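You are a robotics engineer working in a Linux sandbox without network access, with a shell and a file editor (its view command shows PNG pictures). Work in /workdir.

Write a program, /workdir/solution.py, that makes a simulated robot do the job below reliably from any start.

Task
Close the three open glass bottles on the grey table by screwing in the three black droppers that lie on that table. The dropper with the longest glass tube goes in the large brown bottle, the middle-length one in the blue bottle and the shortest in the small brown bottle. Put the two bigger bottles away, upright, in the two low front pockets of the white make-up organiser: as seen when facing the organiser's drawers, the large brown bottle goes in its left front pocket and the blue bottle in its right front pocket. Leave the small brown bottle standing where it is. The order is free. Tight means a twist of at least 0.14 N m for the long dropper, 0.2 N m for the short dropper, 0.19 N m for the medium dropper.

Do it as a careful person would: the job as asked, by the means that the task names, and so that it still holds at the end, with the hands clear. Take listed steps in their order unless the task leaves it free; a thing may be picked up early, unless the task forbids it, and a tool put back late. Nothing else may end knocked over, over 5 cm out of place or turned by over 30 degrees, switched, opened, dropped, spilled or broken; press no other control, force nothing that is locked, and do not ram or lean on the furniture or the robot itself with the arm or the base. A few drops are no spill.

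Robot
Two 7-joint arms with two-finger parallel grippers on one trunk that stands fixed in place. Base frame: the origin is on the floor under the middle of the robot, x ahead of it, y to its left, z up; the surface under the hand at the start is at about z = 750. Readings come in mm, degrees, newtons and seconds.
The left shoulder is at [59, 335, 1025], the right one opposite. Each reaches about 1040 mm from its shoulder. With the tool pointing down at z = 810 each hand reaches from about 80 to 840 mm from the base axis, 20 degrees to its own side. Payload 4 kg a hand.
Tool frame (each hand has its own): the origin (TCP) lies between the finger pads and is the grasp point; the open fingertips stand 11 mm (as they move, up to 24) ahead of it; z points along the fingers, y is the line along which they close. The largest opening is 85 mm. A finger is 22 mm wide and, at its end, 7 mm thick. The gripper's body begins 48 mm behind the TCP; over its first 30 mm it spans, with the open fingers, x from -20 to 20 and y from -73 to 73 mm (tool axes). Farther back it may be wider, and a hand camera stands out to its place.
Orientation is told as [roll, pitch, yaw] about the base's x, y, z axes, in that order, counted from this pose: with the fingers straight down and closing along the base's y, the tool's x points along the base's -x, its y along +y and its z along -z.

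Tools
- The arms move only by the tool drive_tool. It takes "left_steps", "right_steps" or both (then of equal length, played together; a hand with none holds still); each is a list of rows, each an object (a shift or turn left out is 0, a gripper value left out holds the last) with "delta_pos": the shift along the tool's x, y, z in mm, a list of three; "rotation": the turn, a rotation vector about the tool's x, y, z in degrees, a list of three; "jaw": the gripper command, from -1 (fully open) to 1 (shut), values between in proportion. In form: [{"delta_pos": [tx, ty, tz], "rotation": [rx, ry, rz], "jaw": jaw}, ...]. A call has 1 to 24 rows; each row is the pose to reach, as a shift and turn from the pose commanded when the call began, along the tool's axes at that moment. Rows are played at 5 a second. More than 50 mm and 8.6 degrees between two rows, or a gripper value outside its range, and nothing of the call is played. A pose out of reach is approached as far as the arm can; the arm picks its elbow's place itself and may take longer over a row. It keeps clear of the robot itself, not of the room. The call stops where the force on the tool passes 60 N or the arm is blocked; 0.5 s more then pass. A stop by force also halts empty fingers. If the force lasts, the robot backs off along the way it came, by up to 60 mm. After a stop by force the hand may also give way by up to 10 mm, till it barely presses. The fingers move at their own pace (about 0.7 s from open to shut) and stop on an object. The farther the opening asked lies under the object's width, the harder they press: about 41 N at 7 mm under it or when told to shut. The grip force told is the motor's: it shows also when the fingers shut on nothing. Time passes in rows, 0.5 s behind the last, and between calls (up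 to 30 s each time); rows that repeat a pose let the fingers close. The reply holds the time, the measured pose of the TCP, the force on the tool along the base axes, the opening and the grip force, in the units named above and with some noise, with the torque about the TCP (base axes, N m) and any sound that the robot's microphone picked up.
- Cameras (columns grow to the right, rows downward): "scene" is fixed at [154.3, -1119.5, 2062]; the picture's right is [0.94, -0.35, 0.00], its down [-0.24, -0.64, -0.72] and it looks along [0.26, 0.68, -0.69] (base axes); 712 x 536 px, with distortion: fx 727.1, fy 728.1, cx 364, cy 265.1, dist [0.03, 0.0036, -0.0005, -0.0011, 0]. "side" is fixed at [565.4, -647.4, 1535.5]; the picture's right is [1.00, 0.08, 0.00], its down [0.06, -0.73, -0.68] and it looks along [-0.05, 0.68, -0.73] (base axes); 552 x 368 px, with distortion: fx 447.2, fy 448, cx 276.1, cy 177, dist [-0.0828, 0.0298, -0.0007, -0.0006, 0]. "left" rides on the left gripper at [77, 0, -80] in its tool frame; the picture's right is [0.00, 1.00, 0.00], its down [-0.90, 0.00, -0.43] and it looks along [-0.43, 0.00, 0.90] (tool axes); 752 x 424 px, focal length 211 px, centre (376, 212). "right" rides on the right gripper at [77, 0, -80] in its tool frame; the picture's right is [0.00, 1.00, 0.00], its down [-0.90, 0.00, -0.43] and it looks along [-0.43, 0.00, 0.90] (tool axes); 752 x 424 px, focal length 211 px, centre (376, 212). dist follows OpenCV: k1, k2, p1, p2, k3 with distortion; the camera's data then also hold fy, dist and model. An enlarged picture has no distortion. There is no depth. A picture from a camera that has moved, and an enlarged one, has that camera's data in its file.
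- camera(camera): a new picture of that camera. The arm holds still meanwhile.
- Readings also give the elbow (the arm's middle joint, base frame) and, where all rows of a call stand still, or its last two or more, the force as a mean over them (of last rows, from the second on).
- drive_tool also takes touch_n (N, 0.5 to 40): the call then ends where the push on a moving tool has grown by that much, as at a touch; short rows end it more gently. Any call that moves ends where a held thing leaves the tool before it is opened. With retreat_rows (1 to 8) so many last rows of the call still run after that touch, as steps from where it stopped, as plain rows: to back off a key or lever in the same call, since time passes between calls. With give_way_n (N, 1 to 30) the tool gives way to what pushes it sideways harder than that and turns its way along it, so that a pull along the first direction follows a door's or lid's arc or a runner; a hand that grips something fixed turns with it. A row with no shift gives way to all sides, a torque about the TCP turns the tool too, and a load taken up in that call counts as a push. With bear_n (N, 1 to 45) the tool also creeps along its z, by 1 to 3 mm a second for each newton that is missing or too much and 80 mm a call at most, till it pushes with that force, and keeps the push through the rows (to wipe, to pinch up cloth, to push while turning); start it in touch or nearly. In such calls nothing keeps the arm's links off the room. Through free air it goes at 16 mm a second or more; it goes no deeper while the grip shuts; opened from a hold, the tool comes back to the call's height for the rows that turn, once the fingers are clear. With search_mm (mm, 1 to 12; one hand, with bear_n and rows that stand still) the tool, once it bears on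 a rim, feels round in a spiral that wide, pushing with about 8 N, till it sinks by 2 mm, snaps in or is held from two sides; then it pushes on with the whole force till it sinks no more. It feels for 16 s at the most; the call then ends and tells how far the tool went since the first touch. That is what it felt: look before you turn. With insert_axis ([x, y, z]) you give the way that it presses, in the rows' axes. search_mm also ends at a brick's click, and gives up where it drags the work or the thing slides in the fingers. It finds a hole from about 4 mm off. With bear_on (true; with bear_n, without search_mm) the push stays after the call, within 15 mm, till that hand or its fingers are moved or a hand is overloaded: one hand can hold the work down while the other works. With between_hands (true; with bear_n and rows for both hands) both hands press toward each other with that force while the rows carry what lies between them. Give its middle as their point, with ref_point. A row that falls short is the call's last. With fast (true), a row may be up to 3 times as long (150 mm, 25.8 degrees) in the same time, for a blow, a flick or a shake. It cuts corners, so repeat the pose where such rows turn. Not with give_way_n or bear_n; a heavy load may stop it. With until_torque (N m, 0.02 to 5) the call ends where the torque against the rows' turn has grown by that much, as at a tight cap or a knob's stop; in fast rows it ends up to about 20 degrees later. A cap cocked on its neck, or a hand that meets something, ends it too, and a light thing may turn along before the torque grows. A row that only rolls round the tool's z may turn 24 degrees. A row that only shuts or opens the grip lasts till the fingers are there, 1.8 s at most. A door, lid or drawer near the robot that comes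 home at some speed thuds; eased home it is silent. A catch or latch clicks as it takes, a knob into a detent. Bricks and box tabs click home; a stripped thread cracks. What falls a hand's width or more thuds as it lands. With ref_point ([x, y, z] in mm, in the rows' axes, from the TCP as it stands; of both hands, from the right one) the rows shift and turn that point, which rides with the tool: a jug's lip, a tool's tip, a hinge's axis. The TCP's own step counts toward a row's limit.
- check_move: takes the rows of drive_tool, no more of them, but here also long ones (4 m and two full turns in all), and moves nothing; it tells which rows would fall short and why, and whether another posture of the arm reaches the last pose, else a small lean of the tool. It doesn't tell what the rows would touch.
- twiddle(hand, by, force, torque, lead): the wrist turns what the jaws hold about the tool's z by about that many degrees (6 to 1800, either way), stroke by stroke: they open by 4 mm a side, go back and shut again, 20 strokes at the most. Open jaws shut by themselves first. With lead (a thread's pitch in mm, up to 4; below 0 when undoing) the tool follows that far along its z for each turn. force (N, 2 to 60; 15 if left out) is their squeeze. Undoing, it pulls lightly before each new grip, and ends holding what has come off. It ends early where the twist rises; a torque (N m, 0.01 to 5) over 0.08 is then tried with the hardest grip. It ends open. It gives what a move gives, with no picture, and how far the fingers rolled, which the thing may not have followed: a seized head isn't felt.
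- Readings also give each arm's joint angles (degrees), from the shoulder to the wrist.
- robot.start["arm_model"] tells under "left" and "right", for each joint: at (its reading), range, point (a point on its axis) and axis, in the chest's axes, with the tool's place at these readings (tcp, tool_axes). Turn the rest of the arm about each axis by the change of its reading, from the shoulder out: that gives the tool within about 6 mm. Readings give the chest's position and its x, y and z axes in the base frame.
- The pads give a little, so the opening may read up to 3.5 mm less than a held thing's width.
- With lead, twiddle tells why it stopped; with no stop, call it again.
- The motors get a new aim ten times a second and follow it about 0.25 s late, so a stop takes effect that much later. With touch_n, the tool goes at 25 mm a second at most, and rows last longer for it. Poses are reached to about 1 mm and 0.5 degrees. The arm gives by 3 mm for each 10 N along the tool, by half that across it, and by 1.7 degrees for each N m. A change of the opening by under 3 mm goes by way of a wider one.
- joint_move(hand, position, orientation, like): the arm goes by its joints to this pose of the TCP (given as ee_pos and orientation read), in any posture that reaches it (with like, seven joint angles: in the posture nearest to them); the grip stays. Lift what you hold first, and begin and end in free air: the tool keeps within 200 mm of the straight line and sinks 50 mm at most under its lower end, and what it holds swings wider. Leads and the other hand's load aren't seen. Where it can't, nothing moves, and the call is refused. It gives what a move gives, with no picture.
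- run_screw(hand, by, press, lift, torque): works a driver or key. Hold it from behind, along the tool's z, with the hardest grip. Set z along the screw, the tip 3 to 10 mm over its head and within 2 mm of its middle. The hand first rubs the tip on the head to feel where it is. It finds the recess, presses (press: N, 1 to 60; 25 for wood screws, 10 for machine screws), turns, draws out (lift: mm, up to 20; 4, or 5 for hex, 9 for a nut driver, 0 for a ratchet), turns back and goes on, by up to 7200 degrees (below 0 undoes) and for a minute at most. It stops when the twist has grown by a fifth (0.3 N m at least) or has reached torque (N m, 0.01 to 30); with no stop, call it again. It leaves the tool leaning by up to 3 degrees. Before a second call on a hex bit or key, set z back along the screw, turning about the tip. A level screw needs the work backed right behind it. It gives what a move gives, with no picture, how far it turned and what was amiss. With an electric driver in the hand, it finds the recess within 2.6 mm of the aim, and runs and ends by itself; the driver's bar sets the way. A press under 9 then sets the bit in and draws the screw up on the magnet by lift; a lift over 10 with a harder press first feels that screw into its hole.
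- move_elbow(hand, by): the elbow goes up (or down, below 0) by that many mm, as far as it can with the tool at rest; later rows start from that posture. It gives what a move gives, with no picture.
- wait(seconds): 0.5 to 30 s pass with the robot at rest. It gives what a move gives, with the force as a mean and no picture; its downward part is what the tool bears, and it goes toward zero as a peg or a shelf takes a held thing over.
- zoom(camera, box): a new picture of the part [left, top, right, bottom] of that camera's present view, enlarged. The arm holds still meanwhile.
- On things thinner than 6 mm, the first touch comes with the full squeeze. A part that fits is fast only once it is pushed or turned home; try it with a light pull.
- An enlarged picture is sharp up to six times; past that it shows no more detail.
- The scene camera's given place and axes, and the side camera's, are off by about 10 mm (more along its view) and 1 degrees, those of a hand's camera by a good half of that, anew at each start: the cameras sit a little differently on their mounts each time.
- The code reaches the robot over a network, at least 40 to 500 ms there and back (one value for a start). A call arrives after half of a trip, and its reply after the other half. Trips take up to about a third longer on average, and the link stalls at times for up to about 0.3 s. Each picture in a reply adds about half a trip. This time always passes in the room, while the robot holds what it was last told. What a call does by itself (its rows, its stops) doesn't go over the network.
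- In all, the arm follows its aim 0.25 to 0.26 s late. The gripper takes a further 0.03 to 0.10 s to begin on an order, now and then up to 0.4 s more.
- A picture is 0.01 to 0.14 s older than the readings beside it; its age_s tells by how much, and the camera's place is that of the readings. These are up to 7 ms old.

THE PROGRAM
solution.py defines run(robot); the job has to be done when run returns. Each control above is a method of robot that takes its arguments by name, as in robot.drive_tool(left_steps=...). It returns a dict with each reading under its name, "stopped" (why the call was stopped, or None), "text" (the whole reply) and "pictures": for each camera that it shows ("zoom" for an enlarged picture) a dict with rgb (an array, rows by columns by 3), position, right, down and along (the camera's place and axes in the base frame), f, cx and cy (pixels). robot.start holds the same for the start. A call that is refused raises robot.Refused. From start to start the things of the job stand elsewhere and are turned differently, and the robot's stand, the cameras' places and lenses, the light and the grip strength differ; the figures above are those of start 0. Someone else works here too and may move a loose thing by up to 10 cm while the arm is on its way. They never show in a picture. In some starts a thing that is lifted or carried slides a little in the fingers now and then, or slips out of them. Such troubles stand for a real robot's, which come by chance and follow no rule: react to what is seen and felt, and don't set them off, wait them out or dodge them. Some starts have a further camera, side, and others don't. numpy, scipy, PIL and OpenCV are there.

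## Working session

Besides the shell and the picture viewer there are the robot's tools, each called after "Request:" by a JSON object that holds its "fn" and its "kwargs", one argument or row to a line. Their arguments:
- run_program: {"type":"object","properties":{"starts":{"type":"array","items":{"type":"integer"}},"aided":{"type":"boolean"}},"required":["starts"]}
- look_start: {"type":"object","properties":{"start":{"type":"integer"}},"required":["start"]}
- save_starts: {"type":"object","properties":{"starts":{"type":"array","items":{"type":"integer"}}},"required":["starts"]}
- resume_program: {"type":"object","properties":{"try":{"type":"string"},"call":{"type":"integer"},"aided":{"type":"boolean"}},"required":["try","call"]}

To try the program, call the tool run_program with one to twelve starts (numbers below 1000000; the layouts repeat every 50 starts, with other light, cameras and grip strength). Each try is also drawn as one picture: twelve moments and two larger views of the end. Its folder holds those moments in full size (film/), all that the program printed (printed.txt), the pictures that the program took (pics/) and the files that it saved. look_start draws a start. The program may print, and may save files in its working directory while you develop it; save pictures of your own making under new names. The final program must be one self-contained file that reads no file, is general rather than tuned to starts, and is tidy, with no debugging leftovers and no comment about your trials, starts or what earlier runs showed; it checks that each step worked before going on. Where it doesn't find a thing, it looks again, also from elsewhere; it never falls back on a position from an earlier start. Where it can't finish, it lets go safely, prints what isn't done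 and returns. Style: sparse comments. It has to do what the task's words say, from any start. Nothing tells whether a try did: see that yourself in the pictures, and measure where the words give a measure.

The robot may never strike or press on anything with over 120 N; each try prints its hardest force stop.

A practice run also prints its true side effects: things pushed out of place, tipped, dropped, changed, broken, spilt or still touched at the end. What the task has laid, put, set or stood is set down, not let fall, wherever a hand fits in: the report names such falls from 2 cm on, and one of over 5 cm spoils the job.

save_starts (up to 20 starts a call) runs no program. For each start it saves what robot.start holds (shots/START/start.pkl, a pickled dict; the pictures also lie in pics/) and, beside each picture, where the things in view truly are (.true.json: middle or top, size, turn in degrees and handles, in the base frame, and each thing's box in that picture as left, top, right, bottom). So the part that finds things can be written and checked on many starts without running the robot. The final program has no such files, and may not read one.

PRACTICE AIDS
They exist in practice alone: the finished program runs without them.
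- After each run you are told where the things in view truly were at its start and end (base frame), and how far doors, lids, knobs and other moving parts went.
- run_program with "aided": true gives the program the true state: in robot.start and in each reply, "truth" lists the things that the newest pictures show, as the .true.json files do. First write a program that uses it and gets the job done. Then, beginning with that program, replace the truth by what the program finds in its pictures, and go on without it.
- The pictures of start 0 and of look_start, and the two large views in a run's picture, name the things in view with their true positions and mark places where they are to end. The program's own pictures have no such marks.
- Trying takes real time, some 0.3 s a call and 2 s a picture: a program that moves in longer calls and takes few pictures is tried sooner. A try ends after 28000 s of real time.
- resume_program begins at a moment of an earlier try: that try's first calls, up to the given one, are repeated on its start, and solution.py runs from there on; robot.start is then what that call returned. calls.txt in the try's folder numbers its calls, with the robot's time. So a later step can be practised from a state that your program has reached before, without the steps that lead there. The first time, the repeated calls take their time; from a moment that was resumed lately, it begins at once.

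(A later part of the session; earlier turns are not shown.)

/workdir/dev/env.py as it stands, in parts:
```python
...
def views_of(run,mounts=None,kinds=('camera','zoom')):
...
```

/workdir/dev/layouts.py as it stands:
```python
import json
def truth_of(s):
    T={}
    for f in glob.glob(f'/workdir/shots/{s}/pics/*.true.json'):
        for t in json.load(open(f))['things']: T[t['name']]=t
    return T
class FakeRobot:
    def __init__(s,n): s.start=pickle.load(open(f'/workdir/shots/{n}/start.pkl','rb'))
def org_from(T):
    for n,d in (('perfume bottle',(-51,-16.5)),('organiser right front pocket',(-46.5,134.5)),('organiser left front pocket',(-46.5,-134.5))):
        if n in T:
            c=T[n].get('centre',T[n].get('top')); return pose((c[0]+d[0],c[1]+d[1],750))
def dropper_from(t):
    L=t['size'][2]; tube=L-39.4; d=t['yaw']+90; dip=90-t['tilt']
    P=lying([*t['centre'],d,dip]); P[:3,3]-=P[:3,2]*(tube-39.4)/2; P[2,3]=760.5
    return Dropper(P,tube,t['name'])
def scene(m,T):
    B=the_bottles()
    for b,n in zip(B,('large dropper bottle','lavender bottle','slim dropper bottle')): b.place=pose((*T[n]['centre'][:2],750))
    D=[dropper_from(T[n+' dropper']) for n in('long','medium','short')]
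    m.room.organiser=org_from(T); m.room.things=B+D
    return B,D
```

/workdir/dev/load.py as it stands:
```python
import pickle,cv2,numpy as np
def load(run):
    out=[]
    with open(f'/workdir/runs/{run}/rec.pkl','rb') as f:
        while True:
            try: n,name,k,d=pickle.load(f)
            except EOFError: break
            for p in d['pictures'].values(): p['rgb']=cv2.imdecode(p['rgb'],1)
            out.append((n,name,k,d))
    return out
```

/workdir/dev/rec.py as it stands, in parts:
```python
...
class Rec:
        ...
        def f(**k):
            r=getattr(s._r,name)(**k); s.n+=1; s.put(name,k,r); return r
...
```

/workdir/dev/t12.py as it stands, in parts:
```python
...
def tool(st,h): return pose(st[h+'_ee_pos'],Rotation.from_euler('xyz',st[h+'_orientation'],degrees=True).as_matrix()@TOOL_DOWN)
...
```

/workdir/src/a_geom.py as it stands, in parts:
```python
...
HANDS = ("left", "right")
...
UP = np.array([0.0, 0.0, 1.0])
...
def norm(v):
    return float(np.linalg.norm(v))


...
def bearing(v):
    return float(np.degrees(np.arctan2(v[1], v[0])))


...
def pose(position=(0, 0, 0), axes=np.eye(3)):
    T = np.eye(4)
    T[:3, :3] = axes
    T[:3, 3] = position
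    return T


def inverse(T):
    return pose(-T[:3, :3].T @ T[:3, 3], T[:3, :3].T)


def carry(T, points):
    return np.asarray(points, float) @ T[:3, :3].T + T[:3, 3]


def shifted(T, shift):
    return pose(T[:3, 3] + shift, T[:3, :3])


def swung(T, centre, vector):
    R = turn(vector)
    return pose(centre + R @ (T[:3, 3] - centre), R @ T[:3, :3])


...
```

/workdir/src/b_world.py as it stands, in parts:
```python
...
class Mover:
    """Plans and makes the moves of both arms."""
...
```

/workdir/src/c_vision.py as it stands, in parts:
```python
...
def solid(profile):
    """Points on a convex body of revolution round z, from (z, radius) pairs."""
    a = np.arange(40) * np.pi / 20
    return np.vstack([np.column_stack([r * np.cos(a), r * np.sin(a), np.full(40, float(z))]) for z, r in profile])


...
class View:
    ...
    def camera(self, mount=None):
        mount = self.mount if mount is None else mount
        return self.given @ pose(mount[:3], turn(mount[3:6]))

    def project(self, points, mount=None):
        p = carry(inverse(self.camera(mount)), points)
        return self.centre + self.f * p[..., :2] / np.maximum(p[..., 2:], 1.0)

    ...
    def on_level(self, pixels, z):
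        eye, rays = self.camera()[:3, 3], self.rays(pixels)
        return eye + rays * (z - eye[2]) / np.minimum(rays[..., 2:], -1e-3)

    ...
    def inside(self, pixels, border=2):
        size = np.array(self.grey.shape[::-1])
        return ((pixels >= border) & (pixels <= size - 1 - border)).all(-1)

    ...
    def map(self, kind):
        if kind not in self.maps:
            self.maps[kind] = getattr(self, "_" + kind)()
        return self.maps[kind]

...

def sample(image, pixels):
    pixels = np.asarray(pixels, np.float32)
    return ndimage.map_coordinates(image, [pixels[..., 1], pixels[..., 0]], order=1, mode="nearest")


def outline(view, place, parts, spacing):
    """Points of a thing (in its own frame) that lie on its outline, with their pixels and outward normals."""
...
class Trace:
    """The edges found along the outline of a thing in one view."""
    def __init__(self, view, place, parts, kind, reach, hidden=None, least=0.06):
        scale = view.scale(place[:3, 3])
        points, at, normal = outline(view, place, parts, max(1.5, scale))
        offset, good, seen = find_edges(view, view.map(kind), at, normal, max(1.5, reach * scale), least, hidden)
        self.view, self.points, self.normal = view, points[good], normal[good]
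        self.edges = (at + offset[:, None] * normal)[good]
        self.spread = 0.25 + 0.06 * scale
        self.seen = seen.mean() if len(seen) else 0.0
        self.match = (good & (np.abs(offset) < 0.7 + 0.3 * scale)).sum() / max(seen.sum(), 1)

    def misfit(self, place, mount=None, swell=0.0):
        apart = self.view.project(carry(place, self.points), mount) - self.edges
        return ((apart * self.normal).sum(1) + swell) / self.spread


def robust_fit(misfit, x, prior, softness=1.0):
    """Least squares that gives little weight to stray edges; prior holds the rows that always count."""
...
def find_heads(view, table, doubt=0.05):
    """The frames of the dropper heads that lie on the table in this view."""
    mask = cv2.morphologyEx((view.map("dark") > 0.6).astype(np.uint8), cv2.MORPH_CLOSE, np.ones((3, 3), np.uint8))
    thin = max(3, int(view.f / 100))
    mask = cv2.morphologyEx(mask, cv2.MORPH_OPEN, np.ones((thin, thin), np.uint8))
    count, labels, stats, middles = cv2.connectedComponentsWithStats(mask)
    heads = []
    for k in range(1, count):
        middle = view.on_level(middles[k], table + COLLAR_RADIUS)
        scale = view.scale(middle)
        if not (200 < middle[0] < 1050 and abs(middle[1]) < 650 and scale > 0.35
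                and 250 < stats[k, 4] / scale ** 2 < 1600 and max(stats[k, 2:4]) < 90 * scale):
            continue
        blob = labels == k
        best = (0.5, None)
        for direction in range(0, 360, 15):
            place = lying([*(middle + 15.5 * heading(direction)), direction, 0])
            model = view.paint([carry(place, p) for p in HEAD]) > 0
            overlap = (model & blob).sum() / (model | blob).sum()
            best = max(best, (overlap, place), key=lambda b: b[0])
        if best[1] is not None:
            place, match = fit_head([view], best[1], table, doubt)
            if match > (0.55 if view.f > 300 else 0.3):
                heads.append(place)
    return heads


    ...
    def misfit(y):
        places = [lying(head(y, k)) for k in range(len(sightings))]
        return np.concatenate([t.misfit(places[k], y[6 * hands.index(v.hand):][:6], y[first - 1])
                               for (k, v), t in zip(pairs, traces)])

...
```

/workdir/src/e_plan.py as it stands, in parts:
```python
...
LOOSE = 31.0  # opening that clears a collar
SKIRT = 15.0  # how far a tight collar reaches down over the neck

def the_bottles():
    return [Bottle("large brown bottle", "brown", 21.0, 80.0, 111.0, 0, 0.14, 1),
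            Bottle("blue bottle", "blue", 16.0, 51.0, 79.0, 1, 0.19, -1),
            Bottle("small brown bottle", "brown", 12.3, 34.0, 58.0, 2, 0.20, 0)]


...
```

View /workdir/v/a.png

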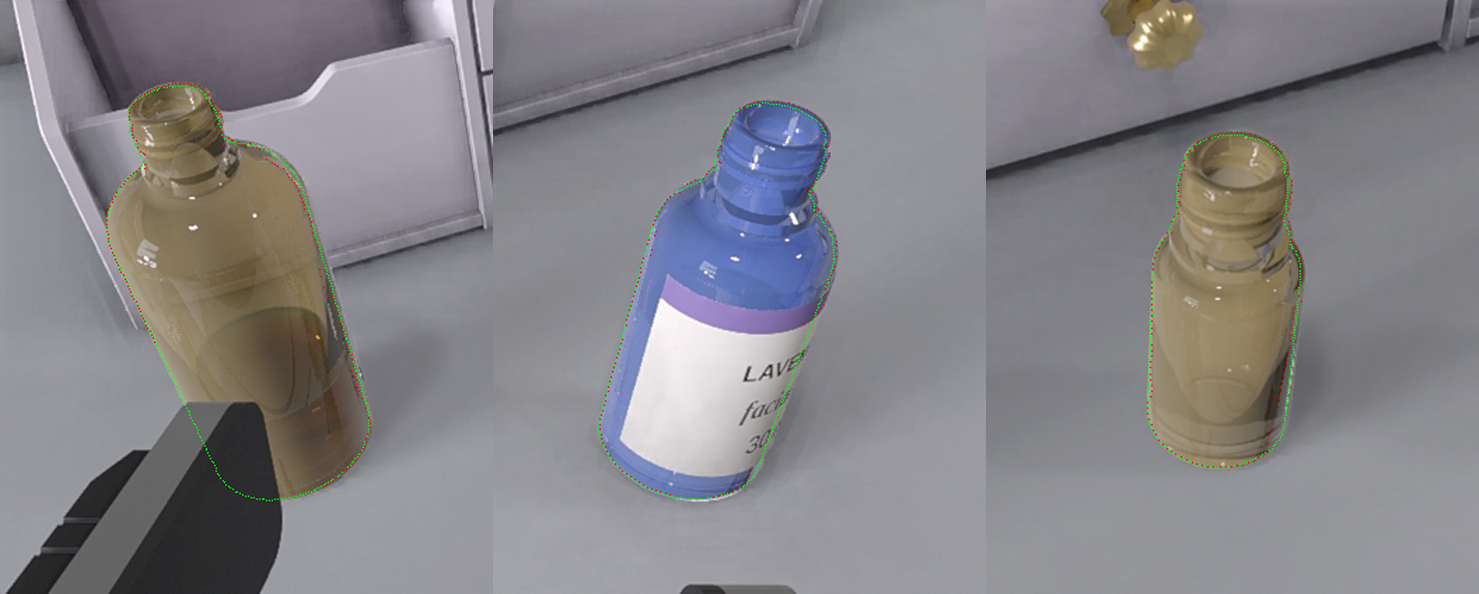

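```bash
cd /workdir; cat > src/d_find.py <<'E'


# ---------------------------------------------------------------- bottles and organiser

def glass(bottle):
    """The convex parts of a bottle's outline."""
    r, top, base = bottle.radius - 0.5, bottle.height, bottle.height - 19
    dome = [(bottle.shoulder + u * (base - bottle.shoulder), 9 + (r - 9) * np.sqrt(1 - u * u)) for u in (0, 0.4, 0.7, 0.9, 1)]
    return [solid([(0, r - 2), (2.5, r)] + dome), solid([(base - 1, 9.7), (top - 15, 9.7)]),
            solid([(top - 15, 7.7), (top - 0.8, 7.7), (top - 0.3, 7.2)]), solid([(top - 9, 8.4), (top - 3.5, 8.4)])]


def level_grid(reach, step):
    line = np.arange(-reach, reach + step / 2, step)
    return np.array([(x, y, 0.0) for x in line for y in line])


def contrast(view, place, parts, kind, shifts, hidden=None):
    """For each shift of a thing, how much stronger the map is just inside its outline than just outside."""
    scale = view.scale(place[:3, 3])
    points, _, normal = outline(view, place, parts, 3 * scale)
    out = normal @ view.camera()[:3, :2].T * max(2.2, 1.5 / scale)
    points = carry(place, points) + np.asarray(shifts, float)[:, None]
    inner, outer = view.project(points - out), view.project(points + out)
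    covered = view.map("fingers") if hidden is None else view.map("fingers") | hidden
    seen = view.inside(inner) & view.inside(outer) & (sample(covered, inner) == 0)
    step = sample(view.map(kind), inner) - sample(view.map(kind), outer)
    return (step * seen).sum(1) / np.maximum(seen.sum(1), 0.6 * seen.shape[1] + 1)


def blobs(view, kind, level, least, most):
    """Where the coloured patches of a fitting area (mm2) would be at this height."""
    count, _, stats, middles = cv2.connectedComponentsWithStats((view.map(kind) > 0.4).astype(np.uint8))
    for k in range(1, count):
        middle = view.on_level(middles[k], level)
        scale = view.scale(middle)
        if on_table(middle) and scale > 0.25 and least < stats[k, 4] / scale ** 2 < most:
            yield middle, max(stats[k, 2:4]) / scale


def find_bottles(view, bottle, table):
    """Places where the bottle may stand in this view, as (contrast, frame), the likeliest first."""
    found = []
    for middle, size in blobs(view, bottle.colour, table + 0.6 * bottle.height, 120, 9000):
        place = pose((middle[0], middle[1], table))
        for reach, step in ((min(20 + size / 2, 90), 3.0), (3, 1.0)):
            shifts = level_grid(reach, step)
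            scores = contrast(view, place, glass(bottle), bottle.colour, shifts)
            place = shifted(place, shifts[scores.argmax()])
        found.append((scores.max(), place))
    return sorted((f for f in found if f[0] > 0.2), key=lambda f: -f[0])


def fit_bottle(views, bottle, place, hidden=None, reaches=(4, 2, 1, 1)):
    """Fit a standing bottle to the views; gives its frame and the contrast of its outline."""
    parts = glass(bottle)
    for reach in reaches:
        traces = [Trace(v, place, parts, bottle.colour, reach, hidden, 0.04) for v in views]
        x = robust_fit(lambda y: np.concatenate([t.misfit(shifted(place, (*y[:2], 0)), swell=y[2] * t.scale) for t in traces]),
                       np.zeros(3), lambda y: y / (10, 10, 0.05), reach)
        place = shifted(place, (*x[:2], 0))
    return place, min(contrast(v, place, parts, bottle.colour, [(0, 0, 0)], hidden)[0] for v in views)


KNOBS = [solid([(z - 7, 4), (z - 3, 7.5), (z + 3, 7.5), (z + 7, 4)]) + (x, 1.7, 0) for z in (34.5, 91.5) for x in (-13, -5)]
WIRES = np.array([((22.5, -50, 123), (22.5, 50, 123)), ((22.5, 50, 123), (157, 50, 123)), ((22.5, -50, 123), (157, -50, 123)),
                  ((0, -73, 60.3), (0, 73, 60.3)), ((0, 75.5, 5), (0, 75.5, 118)), ((0, -75, 5), (0, -75, 118)),
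                  ((86, 88, 96), (86, 183, 96)), ((86, -88, 96), (86, -183, 96))], float)


def find_knobs(view, table):
    """Where the organiser's two brass knobs fit best, as (contrast, the organiser's frame facing the robot)."""
    best = (0.0, None)
    for middle, _ in blobs(view, "brown", table + 91.5, 60, 900):
        place, shifts = pose((middle[0] + 9, middle[1] - 1.7, table)), level_grid(10, 1.0)
        scores = np.sqrt(np.prod([np.maximum(contrast(view, place, KNOBS[k:k + 2], "brown", shifts), 0.05) for k in (0, 2)], 0))
        best = max(best, (scores.max(), shifted(place, shifts[scores.argmax()])), key=lambda b: b[0])
    return best


def fit_organiser(view, place):
    """Fit the organiser's edges, starting from its knobs; gives its frame and the share of the edges that shows."""
    light = cv2.GaussianBlur(np.log(view.grey + 12), (0, 0), 1.0)
    slope = np.hypot(cv2.Sobel(light, cv2.CV_32F, 1, 0), cv2.Sobel(light, cv2.CV_32F, 0, 1)) / 8
    edges = cv2.GaussianBlur(np.clip(slope / 0.05, 0, 1), (0, 0), 1.2) * (view.map("fingers") == 0)
    points = np.concatenate([np.linspace(a, b, 16) for a, b in WIRES])
    for angles, shifts in ((np.arange(-40, 40.1, 1.0), level_grid(6, 1.5)), (np.arange(-1, 1.1, 0.25), level_grid(1.5, 0.5))):
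        options = [swung(place, carry(place, (-9, 1.7, 0)), a * UP) for a in angles]
        pixels = view.project(np.array([carry(T, points) for T in options])[:, None] + shifts[:, None])
        scores = (sample(edges, pixels) * view.inside(pixels)).mean(2)
        k, j = np.unravel_index(scores.argmax(), scores.shape)
        place = shifted(options[k], shifts[j])
    return place, scores.max()
E
python3 - <<'E'
s=open('/workdir/src/c_vision.py').read()
s=s.replace("        self.spread = 0.25 + 0.06 * scale\n","        self.scale, self.spread = scale, 0.25 + 0.06 * scale\n")
s=s.replace("""        if not (200 < middle[0] < 1050 and abs(middle[1]) < 650 and scale > 0.35
                and 250""","""        if not (on_table(middle) and scale > 0.35
                and 250""")
s=s.replace('''def sample(image, pixels):''','''def on_table(point):
    return 200 < point[0] < 1100 and abs(point[1]) < 650


def sample(image, pixels):''')
open('/workdir/src/c_vision.py','w').write(s)
s=open('/workdir/src/e_plan.py').read()
s=s.replace('21.0, 80.0, 111.0','21.0, 82.0, 111.0').replace('16.0, 51.0, 79.0','16.2, 52.0, 79.0').replace('12.3, 34.0, 58.0','12.3, 36.0, 58.0').replace('SKIRT = 15.0','SKIRT = 13.0')
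open('/workdir/src/e_plan.py','w').write(s)
E
cat > dev/t15.py <<'E'
exec(open('/workdir/dev/env.py').read()); exec(open('/workdir/dev/layouts.py').read())
BN=('large dropper bottle','lavender bottle','slim dropper bottle')
for run in ('008_start0','008_start2','008_start5'):
    M,_=pickle.load(open(f'runs/{run}/cal.pkl','rb'))
    V,M,T=views_of(run,M); O=org_from(T)
    for v in V:
        if v.f>300 and not(500<v.f<600): continue
        o=f'{v.n:3d} {v.hand[0]} {v.f:4.0f}'; t=time.time()
        if v.f<300:
          for b,n in zip(the_bottles(),BN):
            c=np.array(T[n]['centre']); F=find_bottles(v,b,750.)
            o+=' | '+' '.join(f'{s:.2f}({norm(p[:2,3]-c[:2]):.0f})' for s,p in F[:2]).ljust(20)+('v' if v.inside(v.project(c)) else '-')
        s,p=find_knobs(v,750.)
        if p is not None:
            o+=f' K {s:.2f} {(p[:2,3]-O[:2,3]).round(1)}'
            if s>0.2: p,s=fit_organiser(v,p); o+=f' {s:.2f} {(p[:2,3]-O[:2,3]).round(1)} {bearing(p[:3,0]):.1f}'
        print(o,round(time.time()-t,1))
    for b,n in zip(the_bottles(),BN):
        c=np.array(T[n]['centre']); o=n
        for v in V:
            if v.f>600 and norm(v.project(c)-(376,212))<60:
                p,s=fit_bottle([v],b,pose((c[0]+2,c[1]-2,750))); o+=f' {s:.2f} {(p[:2,3]-c[:2]).round(1)}'
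        print(o)
E
python3 dev/t15.py
```

```text
  4 l  211 | 0.23(396)           v |                     v | 0.25(538) 0.23(583) v K 0.08 [-148.8   71.4] 2.0
  9 l  211 | 0.73(4)             v |                     v | 0.44(124) 0.34(500) v K 0.19 [5.  0.9] 1.5
 14 l  211 | 0.61(1) 0.23(124)   v |                     - | 0.72(0) 0.29(154)   v K 0.34 [-63.2  16.9] 0.18 [-64.6  25.1] 4.0 1.2
 18 l  211 |                     - |                     - | 0.25(571)           - K 0.13 [-160.6  423.6] 0.5
 23 l  211 | 0.68(2) 0.23(435)   v | 0.59(0)             v | 0.71(1) 0.30(466)   v K 0.25 [-98.8  41.9] 0.28 [-105.7   29.7] -33.0 2.5
 30 l  211 | 0.72(1) 0.23(122)   v | 0.57(0)             v | 0.73(1) 0.30(127)   v K 0.13 [-142.4   91.5] 0.9
 39 l  211 | 0.55(0) 0.22(108)   v | 0.64(1)             v | 0.63(0) 0.42(556)   v K 0.70 [ 3.  -0.1] 0.85 [3.  1.4] 0.0 1.1
 43 l  598 K 0.91 [2.8 0.2] 0.84 [1.3 0.6] -0.2 0.4
 47 l  211 | 0.43(1) 0.28(641)   v | 0.70(1) 0.25(617)   v | 0.55(1) 0.40(111)   v K 0.63 [3.6 0.6] 0.83 [2.6 2.5] -0.5 2.7
 51 l  542 K 0.79 [ 3.1 -0.1] 0.86 [1.6 1.4] 0.0 0.4
 55 r  211 |                     v |                     v |                     v K 0.05 [-151.     2.8] 0.4
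 60 r  211 | 0.26(7)             v | 0.39(1)             v | 0.55(295) 0.55(5)   v K 0.60 [6.  0.6] 0.24 [-0.  -0.6] 20.8 1.8
 65 r  211 | 0.37(2)             v | 0.45(4)             v | 0.70(1) 0.42(151)   v K 0.75 [3.2 0.2] 0.36 [0.2 1.9] 1.2 1.5
 69 r  211 |                     - | 0.62(2)             v |                     - 0.1
 74 r  211 | 0.58(3)             v | 0.47(1)             v | 0.61(1) 0.33(199)   v K 0.17 [-159.8   13.2] 1.1
 81 r  211 | 0.53(4)             v | 0.53(1)             v | 0.64(1) 0.30(191)   v K 0.71 [3.7 0.7] 0.30 [2.3 1.3] 0.7 1.4
 87 r  211 | 0.43(1) 0.28(641)   v | 0.55(1)             v | 0.52(0) 0.37(564)   v K 0.55 [1.8 0.8] 0.80 [2.8 1.8] 0.0 1.9
 91 r  545 K 0.78 [2.7 0.2] 0.85 [1.2 1.2] 0.0 0.4
large dropper bottle 0.67 [-0.7  0.3] 0.53 [-0.1  0.2] 0.55 [-0.8  0.1]
lavender bottle 0.71 [-0.2 -0.3] 0.75 [-0.   0.3] 0.60 [-0.5  0.4]
slim dropper bottle 0.77 [-0.3 -0.1] 0.70 [-0.1  0.2] 0.66 [-0.8  0.4]
  4 l  211 | 0.27(2)             v |                     v | 0.32(130) 0.23(613) v 1.5
 10 l  211 | 0.65(7)             v | 0.43(1)             v | 0.44(624) 0.38(130) v K 0.11 [-188.9 -108.5] 1.1
 16 l  211 | 0.56(1)             v |                     - | 0.33(2) 0.29(162)   - K 0.16 [-127.2   70. ] 0.5
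 21 l  211 |                     - |                     - | 0.21(616)           - K 0.14 [-160.3  484.2] 0.4
 27 l  211 | 0.63(1) 0.26(118)   v | 0.56(2)             v | 0.65(1) 0.30(133)   v K 0.15 [-137.7   98. ] 1.8
 34 l  211 | 0.69(1) 0.25(130)   v |                     - | 0.63(1) 0.54(8)     v K 0.13 [-132.1  125.6] 0.7
 42 l  211 | 0.51(1)             v | 0.48(2)             v | 0.58(0) 0.31(42)    v K 0.62 [1.2 0.6] 0.79 [2.2 3.1] -0.2 1.0
 46 l  596 K 0.90 [1.2 0.3] 0.81 [-0.8  1.4] 0.5 0.3
 51 l  211 | 0.40(1) 0.33(657)   v | 0.48(1)             v | 0.53(2) 0.34(131)   v K 0.59 [ 2.4 -0.1] 0.79 [1.9 1.9] 0.0 1.7
 55 l  545 K 0.79 [ 1.8 -0.3] 0.81 [0.8 1.2] -0.2 0.3
 60 r  211 |                     v |                     v |                     v K 0.10 [-117.4  440.4] 0.6
 66 r  211 | 0.77(3)             v |                     v | 0.71(1) 0.39(114)   v K 0.79 [-0.1  0.6] 0.40 [-7.4  1.9] 8.2 1.2
 72 r  211 | 0.62(0) 0.22(157)   v |                     v | 0.71(1) 0.35(161)   v K 0.80 [1.3 0.5] 0.29 [-1.1  2.7] 1.5 0.9
 77 r  211 |                     - | 0.57(1)             v |                     - 0.1
 84 r  211 | 0.66(0)             v | 0.61(1)             v | 0.67(2) 0.32(518)   v K 0.18 [-144.8   47.5] 0.9
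 91 r  211 | 0.63(2)             v | 0.72(1)             v | 0.67(1) 0.29(197)   v K 0.87 [ 2.4 -0.2] 0.31 [-1.2  1.9] -2.3 1.0
 98 r  211 | 0.53(3)             v | 0.44(0)             v | 0.54(1) 0.31(142)   v K 0.75 [ 2.5 -0.3] 0.88 [1.  1.2] 0.0 1.0
102 r  598 K 0.96 [ 2.7 -0.4] 0.80 [-0.3  1.1] -0.2 0.2
105 r  211 | 0.51(1) 0.27(655)   v | 0.35(15)            v | 0.54(2) 0.44(104)   v K 0.70 [ 2.5 -0.3] 0.85 [1.5 1.7] 0.0 0.8
109 r  542 K 0.85 [2.3 0.2] 0.84 [0.8 1.7] -0.2 0.2
large dropper bottle 0.64 [-0.9 -0.5] 0.48 [-0.9 -0.6] 0.61 [-0.1 -0.5] 0.58 [-0.5 -0.1]
lavender bottle 0.62 [-0.9  0.6] 0.50 [-0.8  0.2] 0.45 [-0.4  0.3] 0.23 [-0.3  0.5]
slim dropper bottle 0.74 [-1.2  0. ] 0.69 [-0.9 -0.2] 0.66 [-0.6 -0.3] 0.67 [-0.6  0.2]
  4 l  211 | 0.22(430)           v |                     v | 0.35(497) 0.22(62)  v K 0.05 [-152.9   20.6] 1.3
  9 l  211 | 0.79(3) 0.29(51)    v |                     v | 0.65(4) 0.64(4)     v K 0.37 [-6.3  1.2] 0.23 [-13.8   8.4] -2.0 1.2
 14 l  211 | 0.62(1)             v | 0.68(1)             v | 0.70(1) 0.69(1)     v K 0.81 [1.7 0.2] 0.39 [-0.2  1.3] 0.7 0.9
 18 l  211 |                     - | 0.36(1)             - | 0.48(472) 0.47(473) - K 0.15 [-163.2  326. ] 0.5
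 23 l  211 | 0.74(1) 0.73(0)     v | 0.72(1)             v | 0.72(1) 0.71(1)     v K 0.27 [-92.7  18.8] 0.28 [-100.3   15.1] 24.0 1.9
 30 l  211 | 0.77(1) 0.77(1)     v | 0.81(0)             v | 0.76(0) 0.76(0)     v K 0.83 [ 2.8 -0.6] 0.33 [1.4 0.9] 0.2 1.3
 37 l  211 | 0.48(1) 0.29(569)   v | 0.50(2)             v | 0.62(2) 0.44(45)    v K 0.69 [2.4 0.7] 0.86 [1.4 1.2] 0.2 2.8
 41 l  541 K 0.81 [2.1 0.8] 0.87 [0.6 1.3] 0.0 0.3
 46 r  211 |                     v | 0.60(1)             v |                     v K 0.05 [-180.6    9.7] 0.5
 51 r  211 |                     v | 0.56(1)             v | 0.20(454)           v K 0.65 [-0.1 -1.3] 0.65 [ 5.5 -6.7] -9.0 1.2
 56 r  211 | 0.25(72) 0.25(72)   - | 0.71(1)             v | 0.73(0) 0.72(1)     v K 0.18 [-107.9   11.7] 0.9
 60 r  211 |                     - | 0.42(1)             v |                     - 0.1
 65 r  211 | 0.67(2) 0.20(54)    v | 0.58(1)             v | 0.66(2) 0.66(2)     v K 0.15 [-153.   -29.2] 1.2
 73 r  211 | 0.59(3) 0.22(56)    v | 0.58(2)             v | 0.64(1) 0.64(1)     v K 0.47 [3.5 1.6] 0.28 [-1.  -0.4] 0.0 1.2
 79 r  211 | 0.57(1)             v | 0.62(1)             v | 0.62(0) 0.61(1)     v K 0.62 [4.  1.1] 0.86 [2.  1.6] 0.0 1.3
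 83 r  596 K 0.87 [ 3.1 -0.8] 0.84 [0.5 1.6] -0.2 0.3
 87 r  211 | 0.42(1) 0.27(424)   v | 0.64(1)             v | 0.58(1) 0.37(501)   v K 0.59 [ 2.4 -0.3] 0.86 [1.9 1.7] -0.2 2.2
 91 r  542 K 0.81 [ 1.8 -0.1] 0.88 [0.8 1.3] -0.2 0.2
large dropper bottle 0.53 [-0.2 -0. ] 0.66 [ 0.4 -0.1] 0.48 [-0.8 -0.1]
lavender bottle 0.46 [0.1 0.2] 0.61 [ 0.4 -0.1] 0.69 [-0.5  0.3]
slim dropper bottle 0.72 [ 0. -0.] 0.68 [ 0.2 -0.2] 0.69 [-0.5  0.2]
```

```bash
cd /workdir; cat > dev/t16.py <<'E'
exec(open('/workdir/dev/env.py').read()); exec(open('/workdir/dev/layouts.py').read())
for s in range(0,30,2):
    m=Mover(FakeRobot(s)); o=f'{s}'
    for h in HANDS:
        p=m.state['pictures'][h]; T=m.tool(h); C=inverse(T)@pose(p['position'],np.column_stack([p[k] for k in('right','down','along')]))
        o+=f" | {T[:3,3].round()} {C[:3,3].round(1)} {C[:3,2].round(3).tolist()} {p['f']:.1f} {p['cx']} {p['cy']} {p['rgb'].shape[:2]} {p.get('dist')}"
    print(o, np.round(m.state['chest position']))
E
python3 dev/t16.py
```

```text
0 | [ 512.  181. 1043.] [ 76.3   1.9 -79.5] [-0.43, 0.001, 0.903] 210.8 376.0 212.0 (424, 752) None | [ 427. -171. 1092.] [ 77.7   0.  -79.9] [-0.43, 0.001, 0.903] 210.8 376.0 212.0 (424, 752) None [  -0.   -0. 1025.]
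2 | [ 452.   86. 1036.] [ 75.8   1.1 -79.4] [-0.429, 0.001, 0.903] 210.8 376.0 212.0 (424, 752) None | [ 485. -245. 1043.] [ 76.8  -0.1 -79.9] [-0.429, 0.001, 0.903] 210.8 376.0 212.0 (424, 752) None [  -0.    0. 1025.]
4 | [ 510.  186. 1043.] [ 77.6   1.7 -79.6] [-0.43, 0.001, 0.903] 210.8 376.0 212.0 (424, 752) None | [ 403. -222. 1111.] [ 76.8  -0.1 -79.9] [-0.429, 0.001, 0.903] 210.8 376.0 212.0 (424, 752) None [   0.    0. 1025.]
6 | [ 420.  187. 1098.] [ 78.    0.7 -79.8] [-0.43, 0.001, 0.903] 210.8 376.0 212.0 (424, 752) None | [ 423. -181. 1066.] [ 76.8  -0.1 -79.9] [-0.429, 0.001, 0.903] 210.8 376.0 212.0 (424, 752) None [  -0.    0. 1025.]
8 | [ 467.  279. 1045.] [ 75.1   0.  -79.6] [-0.43, -0.0, 0.903] 210.8 376.0 212.0 (424, 752) None | [ 374.  -45. 1079.] [ 76.9   0.  -79.8] [-0.43, 0.0, 0.903] 210.8 376.0 212.0 (424, 752) None [   0.    0. 1025.]
10 | [ 479.  343. 1077.] [ 77.6   1.6 -79.7] [-0.431, -0.001, 0.902] 210.8 376.0 212.0 (424, 752) None | [ 534. -100. 1023.] [ 76.8  -0.  -80. ] [-0.431, 0.0, 0.902] 210.8 376.0 212.0 (424, 752) None [   0.    0. 1025.]
12 | [ 421.  185. 1107.] [ 77.4   1.1 -79.9] [-0.429, 0.001, 0.903] 210.8 376.0 212.0 (424, 752) None | [ 508. -192. 1012.] [ 77.    0.  -79.9] [-0.429, 0.001, 0.903] 210.8 376.0 212.0 (424, 752) None [   0.   -0. 1025.]
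14 | [ 526.  137. 1017.] [ 77.5   1.2 -79.8] [-0.43, -0.0, 0.903] 210.8 376.0 212.0 (424, 752) None | [ 457. -294. 1023.] [ 77.1  -0.2 -79.8] [-0.43, -0.0, 0.903] 210.8 376.0 212.0 (424, 752) None [   0.   -0. 1025.]
16 | [ 476.  261. 1035.] [ 77.8   1.1 -79.9] [-0.43, 0.0, 0.903] 210.8 376.0 212.0 (424, 752) None | [ 435. -150. 1107.] [ 76.8  -0.1 -80.1] [-0.43, 0.0, 0.903] 210.8 376.0 212.0 (424, 752) None [  -0.    0. 1025.]
18 | [ 490.  236. 1022.] [ 78.2   0.6 -79.8] [-0.43, -0.0, 0.903] 210.8 376.0 212.0 (424, 752) None | [ 501. -211. 1050.] [ 77.    0.  -80.1] [-0.429, 0.0, 0.903] 210.8 376.0 212.0 (424, 752) None [   0.   -0. 1025.]
20 | [ 447.  106. 1078.] [ 75.4   1.4 -79.6] [-0.431, -0.001, 0.902] 210.8 376.0 212.0 (424, 752) None | [ 487. -241. 1021.] [ 77.2  -0.2 -80. ] [-0.431, -0.001, 0.903] 210.8 376.0 212.0 (424, 752) None [   0.   -0. 1025.]
22 | [ 449.  306. 1106.] [ 76.1   1.5 -79.5] [-0.429, -0.001, 0.903] 210.8 376.0 212.0 (424, 752) None | [ 441. -132. 1046.] [ 76.8  -0.1 -79.8] [-0.429, -0.002, 0.903] 210.8 376.0 212.0 (424, 752) None [  -0.    0. 1025.]
24 | [ 445.  116. 1050.] [ 78.5   0.1 -79.5] [-0.43, 0.001, 0.903] 210.8 376.0 212.0 (424, 752) None | [ 407. -215. 1094.] [ 77.    0.  -79.7] [-0.43, 0.001, 0.903] 210.8 376.0 212.0 (424, 752) None [  -0.   -0. 1025.]
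26 | [ 426.  172. 1058.] [ 76.5   1.3 -79.8] [-0.431, 0.0, 0.902] 210.8 376.0 212.0 (424, 752) None | [ 432. -157. 1105.] [ 76.9  -0.1 -79.8] [-0.431, 0.0, 0.902] 210.8 376.0 212.0 (424, 752) None [  -0.    0. 1025.]
28 | [ 517.  168. 1006.] [ 79.4   0.5 -79.2] [-0.431, 0.0, 0.902] 210.8 376.0 212.0 (424, 752) None | [ 436. -145. 1066.] [ 77.1   0.2 -79.9] [-0.43, 0.0, 0.903] 210.8 376.0 212.0 (424, 752) None [  -0.   -0. 1025.]
```

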